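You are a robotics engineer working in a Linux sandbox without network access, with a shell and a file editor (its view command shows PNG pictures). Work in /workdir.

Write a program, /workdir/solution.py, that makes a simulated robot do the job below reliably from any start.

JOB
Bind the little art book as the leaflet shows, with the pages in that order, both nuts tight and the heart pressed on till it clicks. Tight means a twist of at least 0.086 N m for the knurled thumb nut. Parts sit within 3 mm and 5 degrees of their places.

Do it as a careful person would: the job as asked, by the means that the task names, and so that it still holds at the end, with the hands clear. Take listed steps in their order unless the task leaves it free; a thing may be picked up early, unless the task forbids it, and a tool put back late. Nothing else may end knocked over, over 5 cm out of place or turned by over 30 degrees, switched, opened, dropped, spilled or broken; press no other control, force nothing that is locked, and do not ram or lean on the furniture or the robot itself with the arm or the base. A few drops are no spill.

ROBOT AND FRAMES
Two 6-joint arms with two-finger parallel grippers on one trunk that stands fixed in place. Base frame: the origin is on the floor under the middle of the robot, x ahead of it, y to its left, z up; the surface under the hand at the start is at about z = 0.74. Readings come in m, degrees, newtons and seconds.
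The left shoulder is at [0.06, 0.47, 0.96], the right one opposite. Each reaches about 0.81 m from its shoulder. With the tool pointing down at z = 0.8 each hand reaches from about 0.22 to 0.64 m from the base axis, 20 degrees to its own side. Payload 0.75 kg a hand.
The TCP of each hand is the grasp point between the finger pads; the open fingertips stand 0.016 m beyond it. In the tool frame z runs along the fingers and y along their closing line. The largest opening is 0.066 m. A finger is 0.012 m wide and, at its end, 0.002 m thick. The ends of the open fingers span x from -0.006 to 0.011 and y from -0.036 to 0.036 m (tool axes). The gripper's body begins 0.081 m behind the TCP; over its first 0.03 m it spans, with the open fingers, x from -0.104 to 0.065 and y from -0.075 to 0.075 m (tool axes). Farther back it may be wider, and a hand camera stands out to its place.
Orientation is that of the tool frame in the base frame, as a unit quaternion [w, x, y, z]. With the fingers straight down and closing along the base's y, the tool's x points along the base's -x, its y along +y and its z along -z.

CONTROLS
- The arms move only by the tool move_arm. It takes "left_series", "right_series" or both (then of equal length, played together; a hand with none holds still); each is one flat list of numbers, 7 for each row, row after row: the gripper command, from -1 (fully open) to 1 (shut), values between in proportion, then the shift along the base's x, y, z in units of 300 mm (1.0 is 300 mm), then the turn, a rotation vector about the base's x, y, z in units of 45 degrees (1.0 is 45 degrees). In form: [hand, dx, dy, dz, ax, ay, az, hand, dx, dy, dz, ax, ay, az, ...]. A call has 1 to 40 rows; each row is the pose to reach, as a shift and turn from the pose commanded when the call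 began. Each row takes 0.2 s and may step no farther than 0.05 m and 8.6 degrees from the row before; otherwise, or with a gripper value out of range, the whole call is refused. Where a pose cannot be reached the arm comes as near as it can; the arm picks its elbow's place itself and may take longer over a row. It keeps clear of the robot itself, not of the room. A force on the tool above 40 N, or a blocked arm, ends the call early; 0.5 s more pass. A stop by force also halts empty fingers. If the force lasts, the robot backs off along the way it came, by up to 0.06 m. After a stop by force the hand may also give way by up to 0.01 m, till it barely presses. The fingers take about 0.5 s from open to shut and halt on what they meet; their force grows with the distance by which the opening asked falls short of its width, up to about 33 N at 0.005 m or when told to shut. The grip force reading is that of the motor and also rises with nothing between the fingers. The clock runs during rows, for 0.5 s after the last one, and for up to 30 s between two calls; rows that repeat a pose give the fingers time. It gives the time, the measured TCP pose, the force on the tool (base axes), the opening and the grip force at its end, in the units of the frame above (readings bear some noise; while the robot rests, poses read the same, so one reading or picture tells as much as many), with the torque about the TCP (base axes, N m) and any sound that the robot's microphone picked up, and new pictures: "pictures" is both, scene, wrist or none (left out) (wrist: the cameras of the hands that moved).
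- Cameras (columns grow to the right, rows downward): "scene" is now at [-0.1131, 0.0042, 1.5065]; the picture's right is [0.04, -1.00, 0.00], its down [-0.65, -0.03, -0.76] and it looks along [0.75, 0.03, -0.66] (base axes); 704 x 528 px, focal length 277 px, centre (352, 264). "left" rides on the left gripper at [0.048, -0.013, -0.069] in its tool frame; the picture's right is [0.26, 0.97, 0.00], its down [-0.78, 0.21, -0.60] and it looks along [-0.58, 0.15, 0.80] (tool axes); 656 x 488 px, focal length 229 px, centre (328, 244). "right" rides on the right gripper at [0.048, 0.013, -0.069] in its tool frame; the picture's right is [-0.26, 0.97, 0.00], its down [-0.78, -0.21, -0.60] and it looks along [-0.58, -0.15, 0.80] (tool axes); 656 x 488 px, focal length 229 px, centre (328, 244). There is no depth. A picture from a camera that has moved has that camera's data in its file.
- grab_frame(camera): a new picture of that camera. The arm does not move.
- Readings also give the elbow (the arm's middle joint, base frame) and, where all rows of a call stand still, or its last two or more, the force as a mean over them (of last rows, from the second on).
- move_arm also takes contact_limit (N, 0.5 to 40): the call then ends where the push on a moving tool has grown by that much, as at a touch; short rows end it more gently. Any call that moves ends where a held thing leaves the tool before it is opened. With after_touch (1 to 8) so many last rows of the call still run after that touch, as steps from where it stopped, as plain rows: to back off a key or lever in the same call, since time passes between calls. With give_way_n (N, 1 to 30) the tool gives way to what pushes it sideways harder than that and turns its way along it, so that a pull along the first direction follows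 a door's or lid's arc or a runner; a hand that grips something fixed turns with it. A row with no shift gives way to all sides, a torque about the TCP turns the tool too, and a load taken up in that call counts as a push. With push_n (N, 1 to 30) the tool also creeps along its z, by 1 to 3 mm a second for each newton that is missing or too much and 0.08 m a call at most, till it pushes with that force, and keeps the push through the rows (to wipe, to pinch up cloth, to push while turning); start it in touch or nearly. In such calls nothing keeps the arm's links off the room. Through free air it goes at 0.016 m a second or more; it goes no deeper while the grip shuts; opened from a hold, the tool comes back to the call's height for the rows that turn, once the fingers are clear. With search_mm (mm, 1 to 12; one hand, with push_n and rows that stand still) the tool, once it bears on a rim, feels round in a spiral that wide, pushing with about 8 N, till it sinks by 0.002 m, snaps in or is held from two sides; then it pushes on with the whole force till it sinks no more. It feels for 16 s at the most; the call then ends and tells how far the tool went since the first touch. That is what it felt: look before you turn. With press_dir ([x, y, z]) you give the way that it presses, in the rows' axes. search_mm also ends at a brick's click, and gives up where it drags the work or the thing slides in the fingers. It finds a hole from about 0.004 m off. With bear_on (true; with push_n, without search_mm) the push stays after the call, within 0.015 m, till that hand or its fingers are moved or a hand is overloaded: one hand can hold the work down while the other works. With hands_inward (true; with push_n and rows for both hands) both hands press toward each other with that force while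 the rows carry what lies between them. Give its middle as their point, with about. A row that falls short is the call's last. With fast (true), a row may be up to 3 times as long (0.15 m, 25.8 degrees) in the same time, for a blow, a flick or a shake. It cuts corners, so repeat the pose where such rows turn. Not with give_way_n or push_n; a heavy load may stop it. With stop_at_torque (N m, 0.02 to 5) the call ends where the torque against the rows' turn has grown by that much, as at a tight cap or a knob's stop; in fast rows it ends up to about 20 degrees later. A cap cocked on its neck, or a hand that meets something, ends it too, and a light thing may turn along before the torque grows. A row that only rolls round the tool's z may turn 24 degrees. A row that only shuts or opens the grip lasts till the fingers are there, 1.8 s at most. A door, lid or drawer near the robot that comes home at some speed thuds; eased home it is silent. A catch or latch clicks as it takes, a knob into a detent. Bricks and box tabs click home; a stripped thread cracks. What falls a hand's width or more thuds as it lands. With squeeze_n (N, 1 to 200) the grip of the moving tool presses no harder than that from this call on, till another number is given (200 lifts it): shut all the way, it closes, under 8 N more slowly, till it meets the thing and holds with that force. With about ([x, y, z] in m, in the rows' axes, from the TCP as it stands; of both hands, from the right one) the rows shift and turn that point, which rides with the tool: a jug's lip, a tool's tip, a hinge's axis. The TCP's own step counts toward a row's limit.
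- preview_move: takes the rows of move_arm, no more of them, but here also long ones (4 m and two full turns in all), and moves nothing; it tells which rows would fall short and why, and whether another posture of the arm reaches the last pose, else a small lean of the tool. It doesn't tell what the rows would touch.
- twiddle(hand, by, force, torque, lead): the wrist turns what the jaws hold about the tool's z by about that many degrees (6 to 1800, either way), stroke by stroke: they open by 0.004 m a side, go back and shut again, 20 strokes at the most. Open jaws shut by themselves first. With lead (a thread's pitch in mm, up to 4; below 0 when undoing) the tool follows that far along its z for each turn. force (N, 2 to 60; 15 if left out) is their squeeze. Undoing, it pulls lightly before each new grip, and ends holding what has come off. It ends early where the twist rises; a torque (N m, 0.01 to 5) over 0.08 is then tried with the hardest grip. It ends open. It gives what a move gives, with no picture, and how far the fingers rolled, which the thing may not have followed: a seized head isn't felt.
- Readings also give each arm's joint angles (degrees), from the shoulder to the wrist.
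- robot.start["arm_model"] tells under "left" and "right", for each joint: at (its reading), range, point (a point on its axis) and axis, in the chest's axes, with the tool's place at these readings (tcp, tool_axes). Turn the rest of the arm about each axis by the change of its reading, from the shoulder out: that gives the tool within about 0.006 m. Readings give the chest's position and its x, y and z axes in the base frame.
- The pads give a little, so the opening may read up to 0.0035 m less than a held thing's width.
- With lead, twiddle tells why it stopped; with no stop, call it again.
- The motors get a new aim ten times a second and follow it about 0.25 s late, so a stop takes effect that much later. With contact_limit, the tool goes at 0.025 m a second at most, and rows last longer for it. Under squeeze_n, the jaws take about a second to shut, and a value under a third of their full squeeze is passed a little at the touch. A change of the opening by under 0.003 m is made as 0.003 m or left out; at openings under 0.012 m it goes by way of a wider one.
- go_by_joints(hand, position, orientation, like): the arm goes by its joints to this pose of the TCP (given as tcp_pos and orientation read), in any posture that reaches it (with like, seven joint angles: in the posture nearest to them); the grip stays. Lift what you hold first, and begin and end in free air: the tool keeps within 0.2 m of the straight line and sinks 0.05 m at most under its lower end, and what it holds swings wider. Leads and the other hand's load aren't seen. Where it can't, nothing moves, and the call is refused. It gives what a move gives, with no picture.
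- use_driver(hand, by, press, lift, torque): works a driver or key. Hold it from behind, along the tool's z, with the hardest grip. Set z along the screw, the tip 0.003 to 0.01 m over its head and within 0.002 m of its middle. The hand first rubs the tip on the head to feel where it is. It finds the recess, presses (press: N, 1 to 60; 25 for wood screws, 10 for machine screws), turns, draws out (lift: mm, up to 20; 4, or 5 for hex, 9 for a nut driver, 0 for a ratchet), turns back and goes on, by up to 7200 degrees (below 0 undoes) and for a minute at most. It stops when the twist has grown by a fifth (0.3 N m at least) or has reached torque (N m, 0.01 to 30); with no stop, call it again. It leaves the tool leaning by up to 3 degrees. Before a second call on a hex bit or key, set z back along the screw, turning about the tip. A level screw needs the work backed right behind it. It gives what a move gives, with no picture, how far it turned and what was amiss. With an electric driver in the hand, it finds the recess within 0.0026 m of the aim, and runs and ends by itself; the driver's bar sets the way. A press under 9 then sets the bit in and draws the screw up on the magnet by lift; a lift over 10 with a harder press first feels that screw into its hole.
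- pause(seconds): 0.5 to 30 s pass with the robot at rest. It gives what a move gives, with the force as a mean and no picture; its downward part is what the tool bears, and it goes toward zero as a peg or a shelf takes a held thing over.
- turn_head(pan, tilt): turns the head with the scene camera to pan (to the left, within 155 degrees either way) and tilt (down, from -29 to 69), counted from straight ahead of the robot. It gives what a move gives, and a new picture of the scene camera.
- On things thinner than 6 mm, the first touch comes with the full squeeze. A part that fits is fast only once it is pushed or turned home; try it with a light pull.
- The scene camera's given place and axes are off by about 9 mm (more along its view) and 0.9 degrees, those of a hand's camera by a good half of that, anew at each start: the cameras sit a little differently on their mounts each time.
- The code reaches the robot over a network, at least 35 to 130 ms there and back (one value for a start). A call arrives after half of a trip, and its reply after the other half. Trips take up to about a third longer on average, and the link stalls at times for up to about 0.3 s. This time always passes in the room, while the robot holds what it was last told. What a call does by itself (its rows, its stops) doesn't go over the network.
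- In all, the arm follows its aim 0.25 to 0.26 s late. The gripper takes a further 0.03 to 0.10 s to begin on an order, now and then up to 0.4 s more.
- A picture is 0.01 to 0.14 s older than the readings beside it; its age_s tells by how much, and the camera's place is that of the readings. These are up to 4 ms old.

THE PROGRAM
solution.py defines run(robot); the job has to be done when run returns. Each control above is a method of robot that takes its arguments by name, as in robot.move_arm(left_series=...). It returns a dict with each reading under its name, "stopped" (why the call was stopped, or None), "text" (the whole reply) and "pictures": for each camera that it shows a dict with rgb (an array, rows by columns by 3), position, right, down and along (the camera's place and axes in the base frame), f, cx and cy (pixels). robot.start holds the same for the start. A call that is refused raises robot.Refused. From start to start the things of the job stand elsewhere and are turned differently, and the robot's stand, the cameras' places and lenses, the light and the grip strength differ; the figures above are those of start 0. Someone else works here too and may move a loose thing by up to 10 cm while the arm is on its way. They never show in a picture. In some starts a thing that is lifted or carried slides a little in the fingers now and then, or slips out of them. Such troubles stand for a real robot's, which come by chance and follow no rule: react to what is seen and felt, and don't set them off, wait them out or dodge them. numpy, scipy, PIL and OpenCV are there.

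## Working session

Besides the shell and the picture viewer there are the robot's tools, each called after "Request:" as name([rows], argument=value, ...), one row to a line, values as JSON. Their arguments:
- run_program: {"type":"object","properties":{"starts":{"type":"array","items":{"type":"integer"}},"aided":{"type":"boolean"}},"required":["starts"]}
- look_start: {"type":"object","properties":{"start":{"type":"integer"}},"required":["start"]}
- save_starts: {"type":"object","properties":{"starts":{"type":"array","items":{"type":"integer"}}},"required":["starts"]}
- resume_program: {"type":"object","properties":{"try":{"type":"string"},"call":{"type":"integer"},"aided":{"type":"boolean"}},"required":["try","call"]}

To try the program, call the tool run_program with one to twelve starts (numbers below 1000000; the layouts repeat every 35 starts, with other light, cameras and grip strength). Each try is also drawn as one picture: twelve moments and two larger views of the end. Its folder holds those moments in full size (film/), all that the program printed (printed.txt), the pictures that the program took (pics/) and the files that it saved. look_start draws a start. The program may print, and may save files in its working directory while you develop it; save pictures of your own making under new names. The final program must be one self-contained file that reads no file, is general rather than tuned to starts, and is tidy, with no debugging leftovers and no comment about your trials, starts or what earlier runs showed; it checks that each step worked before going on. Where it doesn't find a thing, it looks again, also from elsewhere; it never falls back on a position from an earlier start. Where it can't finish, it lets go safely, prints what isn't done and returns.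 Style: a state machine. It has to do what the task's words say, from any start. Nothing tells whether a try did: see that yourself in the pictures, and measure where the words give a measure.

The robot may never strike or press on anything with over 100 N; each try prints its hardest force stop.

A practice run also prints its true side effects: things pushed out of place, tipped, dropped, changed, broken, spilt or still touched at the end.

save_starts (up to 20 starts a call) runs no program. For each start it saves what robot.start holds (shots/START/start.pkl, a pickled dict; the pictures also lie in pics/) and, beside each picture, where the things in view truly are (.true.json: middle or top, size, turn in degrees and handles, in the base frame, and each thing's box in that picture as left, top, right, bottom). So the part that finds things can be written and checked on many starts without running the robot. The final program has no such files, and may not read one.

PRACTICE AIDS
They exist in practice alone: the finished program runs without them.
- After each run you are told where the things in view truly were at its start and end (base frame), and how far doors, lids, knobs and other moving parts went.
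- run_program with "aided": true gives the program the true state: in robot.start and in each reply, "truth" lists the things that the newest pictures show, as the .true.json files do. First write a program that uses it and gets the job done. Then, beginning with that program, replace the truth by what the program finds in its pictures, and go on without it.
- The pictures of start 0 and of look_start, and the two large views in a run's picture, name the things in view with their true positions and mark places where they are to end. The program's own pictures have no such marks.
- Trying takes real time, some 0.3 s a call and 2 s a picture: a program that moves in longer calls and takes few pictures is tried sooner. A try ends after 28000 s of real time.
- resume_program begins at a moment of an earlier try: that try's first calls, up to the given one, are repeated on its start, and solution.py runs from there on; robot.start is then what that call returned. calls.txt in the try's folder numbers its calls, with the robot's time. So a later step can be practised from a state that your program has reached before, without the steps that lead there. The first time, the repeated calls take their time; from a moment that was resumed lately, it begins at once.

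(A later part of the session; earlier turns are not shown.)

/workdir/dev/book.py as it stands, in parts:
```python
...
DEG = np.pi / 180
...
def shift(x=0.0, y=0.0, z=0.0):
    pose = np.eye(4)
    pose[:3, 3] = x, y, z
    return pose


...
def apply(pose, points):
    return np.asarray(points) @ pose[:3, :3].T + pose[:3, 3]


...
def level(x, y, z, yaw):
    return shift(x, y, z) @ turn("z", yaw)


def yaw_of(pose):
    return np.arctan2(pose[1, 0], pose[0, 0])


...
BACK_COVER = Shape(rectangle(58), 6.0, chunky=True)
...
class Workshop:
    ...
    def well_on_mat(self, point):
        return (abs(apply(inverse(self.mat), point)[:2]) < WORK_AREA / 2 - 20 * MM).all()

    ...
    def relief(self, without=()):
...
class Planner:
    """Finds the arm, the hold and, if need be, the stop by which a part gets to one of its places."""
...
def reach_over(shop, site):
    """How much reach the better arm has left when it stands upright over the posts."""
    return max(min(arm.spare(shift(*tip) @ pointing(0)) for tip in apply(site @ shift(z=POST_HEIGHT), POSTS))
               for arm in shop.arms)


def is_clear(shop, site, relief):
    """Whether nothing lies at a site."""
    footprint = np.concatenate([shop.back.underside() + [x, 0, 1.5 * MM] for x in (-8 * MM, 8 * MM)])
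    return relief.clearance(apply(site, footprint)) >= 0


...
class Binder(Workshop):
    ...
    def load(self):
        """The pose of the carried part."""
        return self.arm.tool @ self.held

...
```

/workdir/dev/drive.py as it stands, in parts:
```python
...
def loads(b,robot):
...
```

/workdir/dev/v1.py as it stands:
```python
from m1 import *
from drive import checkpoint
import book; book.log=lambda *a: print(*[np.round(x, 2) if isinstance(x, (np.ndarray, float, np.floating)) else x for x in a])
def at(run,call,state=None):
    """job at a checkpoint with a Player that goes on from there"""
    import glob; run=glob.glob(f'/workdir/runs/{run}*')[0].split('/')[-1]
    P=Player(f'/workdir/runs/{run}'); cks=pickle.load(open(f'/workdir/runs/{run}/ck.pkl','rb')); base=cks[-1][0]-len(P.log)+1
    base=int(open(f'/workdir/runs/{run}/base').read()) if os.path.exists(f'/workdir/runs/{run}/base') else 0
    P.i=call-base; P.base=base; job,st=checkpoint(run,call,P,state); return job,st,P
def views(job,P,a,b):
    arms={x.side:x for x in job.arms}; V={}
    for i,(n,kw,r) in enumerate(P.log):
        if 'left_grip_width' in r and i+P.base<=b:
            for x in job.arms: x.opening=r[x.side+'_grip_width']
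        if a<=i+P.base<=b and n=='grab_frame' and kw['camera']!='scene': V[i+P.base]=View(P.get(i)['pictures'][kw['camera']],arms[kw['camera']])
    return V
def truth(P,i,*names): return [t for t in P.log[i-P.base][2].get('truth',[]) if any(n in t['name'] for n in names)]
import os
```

```bash
cd /workdir; cat src/d_room.py; cd dev; cat p4.py; cat > z8.py <<'EOF'
from v1 import *
from drive import loads
C=pickle.load(open('/workdir/runs/064_start210/ck.pkl','rb')); j,_=loads(C[-3][2],None)
for p in j.parts: print(p.name,p.lost,p.middle*1000,round(yaw_of(p.pose)/DEG),len(Planner(j,p).starts))
print(j.mat[:3,3],j.tracks)
for a in j.arms: print(a.flaws[:6]/DEG,a.flaws[6:9]*1000,a.limits/DEG)
C=pickle.load(open('/workdir/runs/064_start33/ck.pkl','rb')); j,_=loads(C[1][2],None)
for p in j.parts: print(p.name,p.lost,p.middle*1000,round(yaw_of(p.pose)/DEG),len(Planner(j,p).starts))
for a in j.arms: print(a.flaws[:6]/DEG,a.flaws[6:9]*1000)
print(j.mat[:3,3],j.tracks)
for y in np.arange(-0.12,0.18,0.02):
    print(round(y,2),[(round(reach_over(j,s)*1000),int(j.well_on_mat(apply(s,BACK_COVER.middle))),int(is_clear(j,s,j.relief(without=[j.back,*j.nuts,j.heart])))) for x in (0.35,0.36,0.37,0.38,0.39) for s in [level(x,y,0.752,yaw_of(j.mat))@shift(*-BACK_COVER.middle)]])
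EOF
python3 z8.py
```

```text
# ---------------------------------------------------------------------------------------------
# Room to move
# ---------------------------------------------------------------------------------------------

STAND_FRONT, STAND_TOP = 0.168, 0.83
BODY = np.array([[x, y, z] for z in (-75, -110, -160, -220) for x in np.linspace(-110, 70, 16)
                 for y in np.linspace(-80, 80, 15) if z == -75 or abs(y) == 80 or x in (-110, 70)]) * MM


@functools.lru_cache
def hand_points(opening, fineness=8):
    lines = [np.linspace(a, b, fineness) for piece in FINGER_PIECES for a, b in itertools.combinations(piece, 2)]
    finger = np.concatenate(lines) * MM + [0, opening / 2, 0]
    return np.concatenate([finger, finger * [1, -1, 1], BODY])


def keeps_off_stand(arm, tool, opening):
    """The robot will not bring a hand, as it reckons it, close to its own stand."""
    if tool[0, 3] > 0.4:
        return True
    x, _, z = apply(arm.chain(arm.joints_for(tool))[-1], hand_points(opening)).T
    return not np.any((x < STAND_FRONT + 15 * MM) & (z < STAND_TOP + 15 * MM))


class Relief:
    """The heights of what is on the table, as a grid."""

    cell, low = 1.5 * MM, np.array([0.0, -0.7])

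    def __init__(self, other=None):
        self.heights = np.full((700, 1100), TABLE_TOP, np.float32) if other is None else other.heights.copy()

    def cells(self, points):
        return np.clip(np.round((points[..., :2] - self.low) / self.cell), 0, [699, 1099]).astype(np.int32)

    def add(self, corners, margin, z=None):
        """Enter a convex body with a margin round it; it is as high as its highest corner."""
        hull = cv2.convexHull(self.cells(np.asarray(corners))[:, ::-1].copy())
        mask = cv2.fillConvexPoly(np.zeros(self.heights.shape, np.uint8), hull, 1)
        cv2.polylines(mask, [hull], True, 1, max(1, round(2 * margin / self.cell)))
        np.maximum(self.heights, np.max(corners, axis=0)[2] if z is None else z, out=self.heights, where=mask > 0)

    def clearance(self, points):
        rows, columns = self.cells(points).T
        return (points[:, 2] - self.heights[rows, columns]).min()
# planner Monte Carlo: random mat places, noisy poses, perfect execution
from p1 import *
import book; book.log=lambda *a:None
exec(open('p2.py').read().split('for s in map')[0].split('import book;')[1].split('\n',1)[1])
def rworld(seed):
    rng=np.random.default_rng(seed); r=R(); r.start=pickle.load(open(f'/workdir/shots/{seed%20}/start.pkl','rb')); w=Binder(r)
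    for a in w.arms: a.flaws[:6]=rng.normal(0,1,6)*[1,.3,.3,2.5,2,1.5]*DEG; a.flaws[6:9]=rng.normal(0,3,3)*MM
    F=level(rng.uniform(.465,.6) if seed%10 else rng.uniform(.6,.645),rng.uniform(-.2,.14) if seed%10 else rng.uniform(-.1,0),0,rng.uniform(-5,5)*DEG); yaw=yaw_of(F)-np.pi/2
    w.front.pose=level(*F[:2,3],.757,yaw)@shift(*-PAGE.middle)
    for p,(x,y) in zip(w.pages,((-100,350),(-200,495),(-100,0),(0,495),(-200,0),(-200,350),(-100,495))): p.pose=level(*apply(F,[x*MM,y*MM,0])[:2],.7555,yaw+rng.choice([-2,2])*DEG)@shift(*-PAGE.middle)
    for k,p in enumerate(w.spacers): p.pose=level(*apply(F,[(-235+46*k)*MM,-.145,0])[:2],.757,yaw+np.pi)
    w.back.pose=level(*apply(F,[rng.uniform(-.2,.05),rng.uniform(.15,.2) if rng.random()<.7 else rng.uniform(.13,.22),0])[:2],.752,rng.uniform(-3.2,3.2))@shift(*-BACK_COVER.middle)
    for p in w.parts: p.lost=p.pose is None
    f=book.fit; book.fit=lambda v,p,g,*a:(g,0,0); w.enter_mat(w.pages+w.spacers,[]); book.fit=f
    if (w.mat[:3,1]@[1,0,0])<0: w.mat=w.mat@turn('z',np.pi)
    done=[]
    for p in (*w.nuts,w.heart):
        while True:
            if rng.random()<.2: p.pose,_=edge_pose(w,p,rng,rng.choice([-1,1]))
            else: p.pose=level(*apply(F,[rng.uniform(-.25,.05),rng.uniform(.075,.275),0])[:2],MAT_TOP+p.shape.thickness,rng.uniform(-3.2,3.2))
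            c=p.middle; l=apply(inverse(F),c)
            if .07<l[1]<.28 and (abs(apply(inverse(w.back.pose),c)-BACK_COVER.middle)[:2]>BACK_COVER.size/2+.025).any() and all(np.hypot(*(c-d)[:2])>.045 for d in done): break
        done.append(c); p.lost=False
    return w,rng
for s in range(int(sys.argv[1]),int(sys.argv[2])):
    t=time.time(); w,rng=rworld(s); out=[]; first=f'front {(w.front.middle[:2]*1000).round()} back {(w.back.middle[:2]*1000).round()} small {[(p.middle[:2]*1000).round().astype(int).tolist() for p in (*w.nuts,w.heart)]}'
    for k in range(60):
        w.steps=0; st=w.do_plan()
        if st is State.SEARCH: w.part.lost=False; continue
        if st is State.FINISH: break
        m=w.move; out.append(d(m)); p=m.part
        if p is w.back and m.way is Way.BIND: w.place_book(m.target)
        elif m.way is not Way.BIND:
            p.pose=(levelled(m.target) if m.way is Way.DRAG else level(*m.target[:2,3],p.lowest(m.target)+p.shape.thickness,yaw_of(m.target)))@nudge(rng.normal(0,1,6)*[2e-3,2e-3,4e-4,.015,.015,.03]); w.settle(p,p.pose)
        elif p.shape in BOARDS: w.place_book(w.back.pose@shift(*rng.normal(0,.7e-3,2))); w.bind(p,w.facing(m.target))
        else:
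            w.bind(p,inverse(w.stack_top)@m.target)
            if p.shape is NUT: w.place_book(w.back.pose@shift(*rng.normal(0,8e-3,2))@turn('z',-rng.uniform(5,20)*DEG))
    print(s,'OK' if not w.loose else 'FAIL',len(out),f'{time.time()-t:.0f}s',*([first,' '.join(out),w.complaints] if w.loose or len(out)>34 else []),flush=True)
blue page False [406.84 141.44 754.5 ] -89 103
purple page False [417.44 417.67 755.5 ] -91 107
pink page False [529.77 -74.29 755.5 ] -87 36
orange page False [617.29 422.79 755.5 ] -91 104
yellow page False [429.77 -76.69 755.5 ] -87 96
green page False [421.14 272.64 755.5 ] -91 87
red page False [517.36 420.24 755.5 ] -87 107
spacer False [ 579.15 -218.27  756.63] 91 44
spacer False [ 671.31 -216.05  756.46] 91 0
spacer False [ 395.27 -222.45  757.  ] 91 72
spacer False [ 533.03 -219.2   756.75] 91 61
spacer False [ 625.19 -217.21  756.64] 91 19
spacer False [ 486.87 -220.33  756.67] 91 69
spacer False [ 441.2  -221.33  757.  ] 91 72
back cover False [406.84 141.44 752.  ] -89 291
front cover False [629.64 -72.   756.12] -88 0
nut False [525.68 174.22 757.5 ] 0 395
nut False [452.92  32.42 757.5 ] 0 433
heart False [409.41  53.88 756.12] 172 339
[0.53 0.1  0.75] [np.float64(-0.31953069661830974), np.float64(-0.1744386268999722), np.float64(0.1750935875953843), np.float64(0.32004747673397477)]
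[ 0.19  0.24 -0.13 -1.2   1.94 -1.59] [-0.29  0.01  0.37] [[-175. -104.    2. -175. -105. -175.]
 [ 175.   70.  178.  175.  126.  175.]]
[-1.09  0.05 -0.07  3.49  2.02 -1.58] [ 0.01  0.15 -0.18] [[-175. -104.    2. -175. -105. -175.]
 [ 175.   70.  178.  175.  126.  175.]]
blue page False [515.56 185.1  755.5 ] -91 78
purple page False [422.35 334.77 755.5 ] -95 107
pink page False [ 499.1  -164.07  755.5 ] -91 78
orange page False [622.23 325.38 755.5 ] -95 68
yellow page False [ 399.25 -159.43  755.5 ] -91 105
green page False [415.57 189.74 755.5 ] -95 105
red page False [522.25 329.99 755.5 ] -91 107
spacer False [ 629.82 -315.35  757.  ] 87 38
spacer False [ 492.22 -308.9   757.  ] 87 72
spacer False [ 538.14 -311.1   757.  ] 87 72
spacer False [ 584.   -313.19  757.  ] 87 60
spacer False [ 446.31 -306.77  757.  ] 87 72
spacer False [ 354.47 -302.51  757.  ] 87 72
spacer False [ 400.4  -304.64  757.  ] 87 72
back cover False [549.    33.78 752.  ] -127 62
front cover False [ 598.7  -169.01  756.5 ] -93 24
nut False [599.35 243.35 757.59] 0 361
nut False [649.09 -82.15 757.57] 17 18
heart False [637.56  46.89 756.58] -43 0
[ 0.07 -0.37 -0.21  1.58 -2.34  3.33] [-0.64 -0.07  0.33]
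[-0.36  0.07 -0.03 -0.77  0.72 -5.12] [0.35 0.72 1.25]
[0.51 0.01 0.75] [np.float64(-0.31967858877404726), np.float64(-0.17455968834403865), np.float64(0.17499214485854503), np.float64(0.3199981944630765)]
-0.12 [(98, 0, 0), (92, 0, 0), (86, 1, 0), (79, 1, 0), (72, 1, 0)]
-0.1 [(83, 0, 0), (77, 0, 0), (70, 1, 0), (64, 1, 0), (57, 1, 0)]
-0.08 [(67, 0, 0), (61, 0, 0), (55, 0, 0), (49, 1, 0), (42, 1, 0)]
-0.06 [(51, 0, 0), (45, 0, 0), (39, 0, 0), (33, 1, 0), (27, 1, 0)]
-0.04 [(34, 0, 0), (29, 0, 0), (23, 0, 0), (17, 1, 0), (11, 1, 0)]
-0.02 [(17, 0, 1), (12, 0, 1), (6, 0, 1), (1, 1, 1), (-5, 1, 1)]
0.0 [(1, 0, 1), (-5, 0, 1), (-10, 0, 1), (-26, 1, 1), (-26, 1, 1)]
0.02 [(17, 0, 1), (11, 0, 1), (6, 0, 1), (0, 1, 1), (-6, 1, 1)]
0.04 [(33, 0, 1), (28, 0, 1), (22, 0, 1), (16, 1, 1), (10, 1, 1)]
0.06 [(50, 0, 1), (44, 0, 1), (38, 0, 1), (32, 1, 1), (26, 1, 1)]
0.08 [(66, 0, 0), (60, 0, 0), (54, 0, 0), (48, 1, 0), (42, 1, 0)]
0.1 [(82, 0, 0), (76, 0, 0), (70, 0, 0), (63, 1, 0), (57, 1, 0)]
0.12 [(98, 0, 0), (91, 0, 0), (85, 0, 0), (79, 0, 0), (72, 1, 0)]
0.14 [(113, 0, 0), (107, 0, 0), (100, 0, 0), (93, 0, 0), (87, 1, 0)]
0.16 [(128, 0, 0), (122, 0, 0), (115, 0, 0), (108, 0, 0), (101, 1, 0)]
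```

```bash
cd /workdir; cat src/f_plan.py
```

```text
# ---------------------------------------------------------------------------------------------
# Planning
# ---------------------------------------------------------------------------------------------

RAKE_GAP = 6 * MM
# How far over its seat a board is let go; the fingertips, which reach below it, have to stay above the stack.
RELEASE_HEIGHT = {PAGE: 5.5 * MM, SPACER: 3 * MM, FRONT_COVER: 3 * MM}
TOPPLE = 110 * DEG  # how far a page is turned before it is left to fall on its other face


@dataclass(eq=False)
class Hold:
    """A way to take a part: the tool's pose in the part's frame, the width between the pads, the
    opening before they close, and how far the fingertips overlap what they take. Only some holds
    are fit for the assembly itself. One without a width is a rake: the fingers stand behind the part."""
    tool: np.ndarray
    width: float
    opening: float
    depth: float
    cost: float
    assembles: bool = False


def pads_at(point, below, yaw, lean):
    """The tool with its pads round a point, reaching so far below it (mm, degrees)."""
    tool, lean = pointing(yaw * DEG, lean * DEG), lean * DEG
    beyond = (below * MM - PAD_WIDTH / 2 * abs(np.sin(lean))) / np.cos(lean)
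    return shift(*np.multiply(point, MM) - tool[:3, :3] @ (FINGERTIP - [0, 0, beyond])) @ tool


def heart_grasp(yaw):
    """The point between the pads (mm) and their distance, where one of them is on a lobe of the
    heart, or on both, and the other on what lies opposite."""
    outline, (along, closing) = HEART.outlines[0], turn("z", yaw * DEG)[:2, :2].T
    bulge = outline @ closing * np.sign(closing[1] + 0.01)
    offset = np.mean(outline[bulge > bulge.max() - 0.2 * MM] @ along)
    span = outline[abs(outline @ along - offset) < PAD_WIDTH / 2] @ closing
    return np.r_[offset * along + (span.min() + span.max()) / 2 * closing, 0] / MM, np.ptp(span)


@functools.lru_cache
def holds(shape):
    """All the holds for lifting a shape. A slight lean away from the camera gives it the best view."""
    half, width, around = shape.thickness / 2 / MM, shape.size[1], range(0, 360, 15)
    depths = [(2 * half - short, extra) for short, extra in ((2.5, 0), (4.5, 1), (6, 2.5))]
    if shape is BACK_COVER:
        return [Hold(pads_at((x, 0, 36), 12, yaw, lean), 4.5 * MM, 30 * MM, 4 * MM, abs(lean + 5) / 20, True)
                for x in (-36, 36) for yaw in around for lean in range(-45, 46, 15)]
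    if shape is NUT:
        upright = [Hold(shift(z=FINGERTIP[2] - 8.5 * MM) @ pointing(yaw * DEG), 22 * MM, 34 * MM, 8.5 * MM, 0, True)
                   for yaw in around]
        return upright + [Hold(pads_at((0, 0, 0), depth, yaw, lean), 22 * MM, 34 * MM, depth * MM, abs(lean) / 20 + extra)
                          for yaw in around for lean in range(-60, 61, 10) for depth, extra in depths]
    if shape is HEART:
        return [Hold(pads_at(centre, depth, yaw, lean), width, width + 12 * MM, depth * MM,
                     abs(lean) / 20 + extra + (abs(yaw) != 90), abs(yaw) == 90 and abs(lean) <= 15 and not extra)
                for yaw in range(-135, 181, 45) for centre, width in [heart_grasp(yaw)]
                for lean in range(-65, 66, 5) for depth, extra in depths]
    reaches = (RELEASE_HEIGHT[shape] / MM - 1, -20, 0), (2, -20, 0.5), (0.7, 0, 3)
    return [Hold(pads_at((0, shape.middle[1] / MM, -half), half + reach, yaw, lean), width, min(width + 10 * MM, FULL_OPENING),
                 shape.thickness + reach * MM, abs(lean - best) / 20 + extra, lean <= 10)
            for yaw in (0, 180) for lean in range(-45, 46, 5) for reach, best, extra in reaches[::1 if shape is PAGE else 2]]


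@functools.lru_cache
def end_holds(shape):
    """Holds near the ends of a board, for taking it off a pile or standing it up."""
    return [replace(hold, tool=shift(x * MM) @ hold.tool, cost=hold.cost + 0.5, assembles=False)
            for hold in holds(shape) for x in (-42, 42) if shape in BOARDS]


@functools.lru_cache
def drags(shape, way):
    """The holds for dragging a board in one direction of its y axis. Spread fingers keep it straight.
    Shut ones at the middle of its edge, or a pinch on its stud, can lean any way and so reach farther."""
    edge, result = shape.middle[1] - way * shape.size[1] / 2, []
    slanted = [(yaw, lean) for yaw in range(0, 360, 15) for lean in range(25, 51, 5)]
    rakes = [(yaw, lean, FULL_OPENING) for yaw in (90, -90) for lean in range(-45, 46, 5)]
    for (yaw, lean, opening), reach in itertools.product(rakes + [(*slant, 0.0) for slant in slanted], (1.5, 0)):
        tool = pads_at((0, 0, -shape.thickness / MM), reach, yaw, lean)
        points = apply(tool, hand_points(opening, 60))
        x, y, _ = max(points[points[:, 2] < 0], key=lambda point: way * point[1])
        result.append(Hold(shift(0 if opening else -x, edge - y - way * RAKE_GAP) @ tool, 0.0, opening,
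                           shape.thickness + reach * MM, abs(lean) / 30 + 2 * (not opening) + 2 * (not reach)))
    for yaw, lean in slanted if shape is FRONT_COVER else ():
        tool = shift(*STUD[:2], -1 * MM) @ pointing(yaw * DEG, lean * DEG) @ shift(*-FINGERTIP - [PAD_WIDTH / 2, 0, 0])
        result.append(Hold(tool, 4 * MM, 18 * MM, STUD[2] + 1 * MM, lean / 30 + 0.5))
    return result


class Way(Enum):
    """How a move ends: in the book, set down somewhere, toppled over, dragged by an edge, or slid by its face."""
    BIND = auto()
    SET_DOWN = auto()
    TURN_OVER = auto()
    DRAG = auto()
    SLIDE = auto()


@dataclass
class Move:
    part: Part
    arm: Arm
    hold: Hold
    target: np.ndarray
    way: Way
    cost: float


def strain(arm, hold, pose, relief, fine=False):
    """What it costs an arm to hold a part so at that pose; infinite where it has no reach or no room.
    A nearly stretched arm is too coarse for fine work."""
    tool = pose @ hold.tool
    spare = arm.spare(tool) - 24 * MM * fine
    if spare < 6 * MM or arm.spare(shift(z=45 * MM) @ tool) < 0:
        return np.inf
    if relief.clearance(apply(tool, hand_points(hold.opening))) < -1 * MM or not keeps_off_stand(arm, tool, hold.opening):
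        return np.inf
    return max(0.0, 1 - spare / (50 * MM)) ** 2


class Planner:
    """Finds the arm, the hold and, if need be, the stop by which a part gets to one of its places."""

    def __init__(self, shop, part, without=()):
        self.shop, self.part, self.relief = shop, part, shop.relief(without=[part, *without])
        astray = shop.astray(part)
        options = holds(part.shape) + (end_holds(part.shape) if astray or part.face_down else [])
        self.grips = [(arm, hold) for arm in shop.arms for hold in options]
        self.starts = self.usable([(arm, hold) for arm, hold in self.grips if not part.shuns(hold)],
                                  shift(z=2 * MM * astray) @ part.pose,
                                  shop.relief() if part.shape is BACK_COVER else self.relief)

    def usable(self, grips, pose, relief, fine=False):
        """The grips that work at a pose with their costs, the best first."""
        rated = [(hold.cost + strain(arm, hold, pose, relief, fine), arm, hold) for arm, hold in grips]
        return sorted((entry for entry in rated if entry[0] < np.inf), key=lambda entry: entry[0])

    def best(self, targets, way=Way.BIND):
        """The best move to one of the targets with one of the grips that work at the start."""
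        best = None
        if way is Way.SET_DOWN and self.part.shape in (NUT, HEART):
            targets = [self.askew(target) for target in targets]
        for cost, arm, hold in self.starts:
            if best and best.cost < cost:
                break
            for target in targets if hold.assembles or way is not Way.BIND else ():
                roll = abs(wrap(yaw_of(target) - yaw_of(self.part.pose)))
                total = cost + strain(arm, hold, target, self.relief, way is Way.BIND) + 0.1 * roll
                if total < (best.cost if best else np.inf):
                    best = Move(self.part, arm, hold, target, way, total)
        return best

    def askew(self, stop):
        """A small part keeps the tilt that it has, comes down on its rim and falls flat when let go."""
        pose = stop @ inverse(levelled(self.part.pose)) @ self.part.pose
        return shift(z=self.part.lowest(stop) - self.part.lowest(pose)) @ pose

    def direct(self, places):
        """The move straight into the book. A page that lies face down is first turned over, and a
        small part that may lie askew is first laid flat somewhere."""
        if self.part.face_down:
            return self.turn_over()
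        return self.best(places) if self.part.shape not in (NUT, HEART) or self.shop.on_bare_mat(self.part) else None

    def stops(self, near):
        """Free places to lie on the rails or on the mat, those near a pose first."""
        shop, shape = self.shop, self.part.shape
        thin, half = shape in BOARDS, WORK_AREA / 2
        xs, ys = (np.arange(0.035 - end, end - 0.034, step) for end, step in zip(half, (0.01, 0.02)))
        spots = [(x, y, RAIL_TOP - MAT_TOP, 0.0) for x in shop.tracks for y in ys if thin]
        spots += [(x, y, 0.0, 0.3) for x in xs for y in ys]
        spots.sort(key=lambda spot: spot[3] + distance(shop.mat @ shift(*spot[:3]), near))
        margins = [[x, y, 0] for x in (-15 * MM, 15 * MM) for y in (-15 * MM, 15 * MM)]
        footprint = np.concatenate([self.part.underside() + margin for margin in margins])
        own = 0 if thin else (yaw_of(self.part.pose) - yaw_of(shop.mat)) / DEG
        for x, y, z, _ in spots:
            for yaw in range(0, 360, 360 if shape is NUT else 180 if z else 90 if thin else 45):
                pose = shop.mat @ level(x, y, z + shape.thickness, (own + yaw) * DEG) @ shift(*-shape.middle)
                if self.relief.clearance(apply(pose, footprint)) > -0.5 * MM and not shop.in_the_way(self.part, pose, shop.site):
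                    yield pose

    def final_relief(self):
        relief = Relief(self.relief)
        relief.add(apply(self.shop.site @ shift(z=POST_HEIGHT), self.shop.back.corners()), 25 * MM)
        return relief

    def handy(self, pose, fine):
        """Whether the part could still be taken at a pose once the book has grown."""
        return any(strain(arm, hold, pose, self.final_relief) < np.inf for arm, hold in self.grips if hold.assembles >= fine)

    def awkward(self):
        """Whether the part had better be moved before the book is built."""
        part, shop = self.part, self.shop
        return shop.in_the_way(part, part.pose, shop.site) or not (shop.on_bare_mat(part) and self.handy(part.pose, False))

    def aside(self, spots):
        """The move that gets the part out of the book's way, and away from some other spots."""
        stops = (stop for stop in self.stops(self.part.pose)
                 if all(distance(stop, spot) > 0.09 for spot in spots) and self.handy(stop, True))
        moves = filter(None, (self.best([stop], Way.SET_DOWN) for stop in stops)) if self.starts else ()
        return min(itertools.islice(moves, 20), key=lambda move: move.cost, default=None)

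    def turn_over(self):
        """The move that stands a page on one end, so that it topples onto a free place. The hand
        should then be well above the table, and neither it nor the forearm turned far."""
        half, moves = PAGE.size[0] / 2, []
        ends = [shift(-way * half) @ turn("y", way * TOPPLE) @ shift(-way * half) for way in (1, -1)]
        options = [(cost, arm, hold, end) for cost, arm, hold in self.starts for end in ends if (end @ hold.tool)[2, 2] < 0]
        stops = (stop for stop in self.stops(self.part.pose) if self.handy(stop, True))
        for stop in itertools.islice(stops, 0, 300, 5) if options else ():
            for cost, arm, hold, end in options:
                target = level(*stop[:2, 3], MAT_TOP, yaw_of(stop)) @ end
                cost += strain(arm, hold, shift(z=-12 * MM) @ target, self.relief, fine=True)
                cost += 6 * (end @ hold.tool)[2, 2] + arm.joints_for(target @ hold.tool)[3] ** 2
                if cost < np.inf:
                    moves.append(Move(self.part, arm, hold, target, Way.TURN_OVER, cost))
        return min(moves, key=lambda move: move.cost, default=None)

    def ends(self, places):
        """The grips that work at one of a part's places."""
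        return list(dict.fromkeys((arm, hold) for place in places
                                  for _, arm, hold in self.usable(self.grips, place, self.relief, True) if hold.assembles))

    def by_stop(self, places):
        """The first of two moves that get the part to one of its places."""
        ends, moves = self.ends(places), []
        takers = {arm for _, arm, _ in self.starts}, {arm for arm, _ in ends}
        for stop in self.stops(places[0]) if all(takers) else ():
            if not all(any(distance(stop, shift(*arm.shoulder)) < 0.7 for arm in arms) for arms in takers):
                continue
            onward = self.usable(ends, stop, self.relief)
            move = onward and self.best([stop], Way.SET_DOWN)
            if move:
                move.cost += onward[0][0] + 0.02 * len(moves)
                moves.append(move)
                if len(moves) == 12:
                    break
        return min(moves, key=lambda move: move.cost, default=None)

    def by_drag(self, places):
        """Drag a board toward where a hand can grip it, if possible the hand that binds it."""
        part, ends, moves = self.part, self.ends(places), []
        large = self.shop.relief(without=[part, *self.shop.nuts, self.shop.heart])
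        for way in (1, -1) if part.shape in BOARDS else ():
            stops = [shift(*way * length * levelled(part.pose)[:3, 1]) @ part.pose for length in np.arange(10, 180, 10) * MM]
            stops = list(itertools.takewhile(lambda stop: large.clearance(apply(stop, part.underside())) > -3.5 * MM, stops))
            if self.shop.piled(part) and stops and not self.shop.well_on_mat(apply(stops[-1], part.shape.middle)):
                continue
            goals = [(cost + 2 * ((arm, hold) not in ends) + k / 15, k + 1) for k, stop in enumerate(stops)
                     for cost, arm, hold in self.usable(ends if self.starts else self.grips, stop, self.relief)]
            if not goals:
                continue
            onward, count = min(goals)
            grips = [(arm, hold) for arm in self.shop.arms for hold in drags(part.shape, way) if not part.shuns(hold)]
            for cost, arm, hold in self.usable(grips, part.pose, self.relief):
                for k, stop in enumerate(stops[:count if hold.opening else min(count, 5)]):
                    if strain(arm, hold, stop, self.relief) == np.inf:
                        break
                    moves.append(Move(part, arm, hold, stop, Way.DRAG, cost + onward + 2 * np.sqrt(count - k - 1)))
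        return min(moves, key=lambda move: move.cost, default=None)

    def by_sliding(self):
        """Lay a leaning board flatter: slide it up onto what it leans on or, if it stands steeply, away from that."""
        part, moves = self.part, []
        slopes = part.pose[2, :2]
        axis = abs(slopes).argmax()
        sense = np.sign(slopes[axis]) * (1 if abs(slopes[axis]) < np.sin(40 * DEG) else -1)
        point = part.middle + 0.35 * sense * part.shape.size[axis] * part.pose[:3, axis]
        way = sense * levelled(part.pose)[:3, axis]
        for arm, side in itertools.product(self.shop.arms, (1, -1)) if abs(slopes[axis]) > np.sin(10 * DEG) else ():
            tool = shift(*point) @ pointing(np.arctan2(way[1], way[0]) + side * np.pi / 2) @ shift(*-FINGERTIP)
            hold, target = Hold(inverse(part.pose) @ tool, 0.0, 0.0, 6 * MM, 0.0), shift(*30 * MM * way) @ part.pose
            cost = strain(arm, hold, shift(z=3 * MM) @ part.pose, self.relief)
            if cost < np.inf and arm.spare(target @ hold.tool) > 0:
                moves.append(Move(part, arm, hold, target, Way.SLIDE, cost))
        return min(moves, key=lambda move: move.cost, default=None)

    def by_clearing(self, places):
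        """Move a small part away that stands in the way of this one, or of the stop that it needs."""
        small = [part for part in self.shop.loose if part.shape in (NUT, HEART) and part is not self.part]
        unhindered = Planner(self.shop, self.part, without=small)
        move = unhindered.direct(places) or unhindered.by_stop(places) or unhindered.by_drag(places)
        if not (move and small):
            return None
        spots = [pose @ shift(*self.part.shape.middle) for pose in (self.part.pose, move.target)]
        nearest = min(small, key=lambda part: min(distance(part.pose, spot) for spot in spots))
        return Planner(self.shop, nearest).aside(spots)

    def by_shifting(self, places):
        """Drag the book away from a part that lies too close beside it."""
        shop = self.shop
        if shop.top is shop.back or self.starts or not Planner(shop, self.part, without=shop.seats).starts:
            return None
        return shift_book(shop, lambda site: room_beside(site, self.part), without=[self.part])


def shift_book(shop, merit, without=()):
    """The drag by the uppermost board that takes the book to a site of greater merit (in m)."""
    book, moves = Planner(shop, shop.top), []
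    book.relief = shop.relief(without=[*without, *shop.seats])
    for step in lattice(range(-45, 46, 15), range(-45, 46, 15), [0]):
        halfway, site = (shift(*share * step) @ shop.back.pose for share in (0.5, 1))
        gain = min(merit(halfway), merit(site)) - merit(shop.back.pose)
        if gain > 4 * MM and is_clear(shop, halfway, book.relief) and stands_free(shop, site, book.relief):
            if move := book.best([shift(*step) @ shop.top.pose], Way.DRAG):
                move.cost -= gain / (10 * MM)
                moves.append(move)
    return min(moves, key=lambda move: move.cost, default=None)


def mat_margin(shop, site):
    """How far inside the mat's edge the places lie at which the book gets pressed."""
    points = apply(inverse(shop.mat) @ site, np.vstack([POSTS, STUD]))
    return (MAT.size / 2 - abs(points[:, :2])).min()


def room_beside(site, part):
    """The gap between a part and the book at a site."""
    local = apply(inverse(site) @ part.pose, part.underside()) - BACK_COVER.middle
    return (abs(local[:, :2]) - BACK_COVER.size / 2).max(1).min()


def reach_over(shop, site):
    """How much reach the better arm has left when it stands upright over the posts."""
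    return max(min(arm.spare(shift(*tip) @ pointing(0)) for tip in apply(site @ shift(z=POST_HEIGHT), POSTS))
               for arm in shop.arms)


def is_clear(shop, site, relief):
    """Whether nothing lies at a site."""
    footprint = np.concatenate([shop.back.underside() + [x, 0, 1.5 * MM] for x in (-8 * MM, 8 * MM)])
    return relief.clearance(apply(site, footprint)) >= 0


def stands_free(shop, site, relief):
    """Whether the book would stand on free mat at a site, and in easy reach."""
    return (shop.well_on_mat(apply(site, BACK_COVER.middle)) and is_clear(shop, site, relief)
            and reach_over(shop, site) >= 33 * MM)


def choose_site(shop):
    """Where to build the book: on bare mat, with its spine to the rear like the pages', where the
    parts get most easily, a hand can stand upright over both posts, and there is room in front of it."""
    small, half = [*shop.nuts, shop.heart], WORK_AREA / 2
    bare = shop.relief(without=[shop.back, *small])
    planners = [Planner(shop, part, [shop.back, *small]) for part in (*shop.pages, *shop.spacers, shop.front)]
    sites = [shop.mat @ shift(x, y, BACK_COVER.thickness) @ shift(*-BACK_COVER.middle)
             for x in np.arange(-half[0], half[0], 0.012) for y in np.arange(0.035 - half[1], half[1] - 0.035, 0.015)]

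    def cost(site):
        if not stands_free(shop, site, bare):
            return np.inf
        moves = [planner.best([site @ shift(z=7 * MM) @ turn("z", yaw)
                               for yaw in np.arange(planner.part.shape.symmetry) * np.pi]) for planner in planners]
        return (sum(min(move.cost, 3) if move else 3 for move in moves)
                + np.interp(reach_over(shop, site) / MM, (30, 50, 100), (6, 2, 0))
                + np.interp(apply(site, BACK_COVER.middle)[0], (0.27, 0.345), (4.5, 0))
                + sum(2 * shop.in_the_way(part, part.pose, site) for part in small) + 2 * (site is not shop.back.pose))

    if abs(wrap(yaw_of(shop.back.pose) - yaw_of(shop.mat))) < 25 * DEG and all(Planner(shop, part).starts for part in small):
        sites.append(shop.back.pose)
    return min(sites, key=cost)
```

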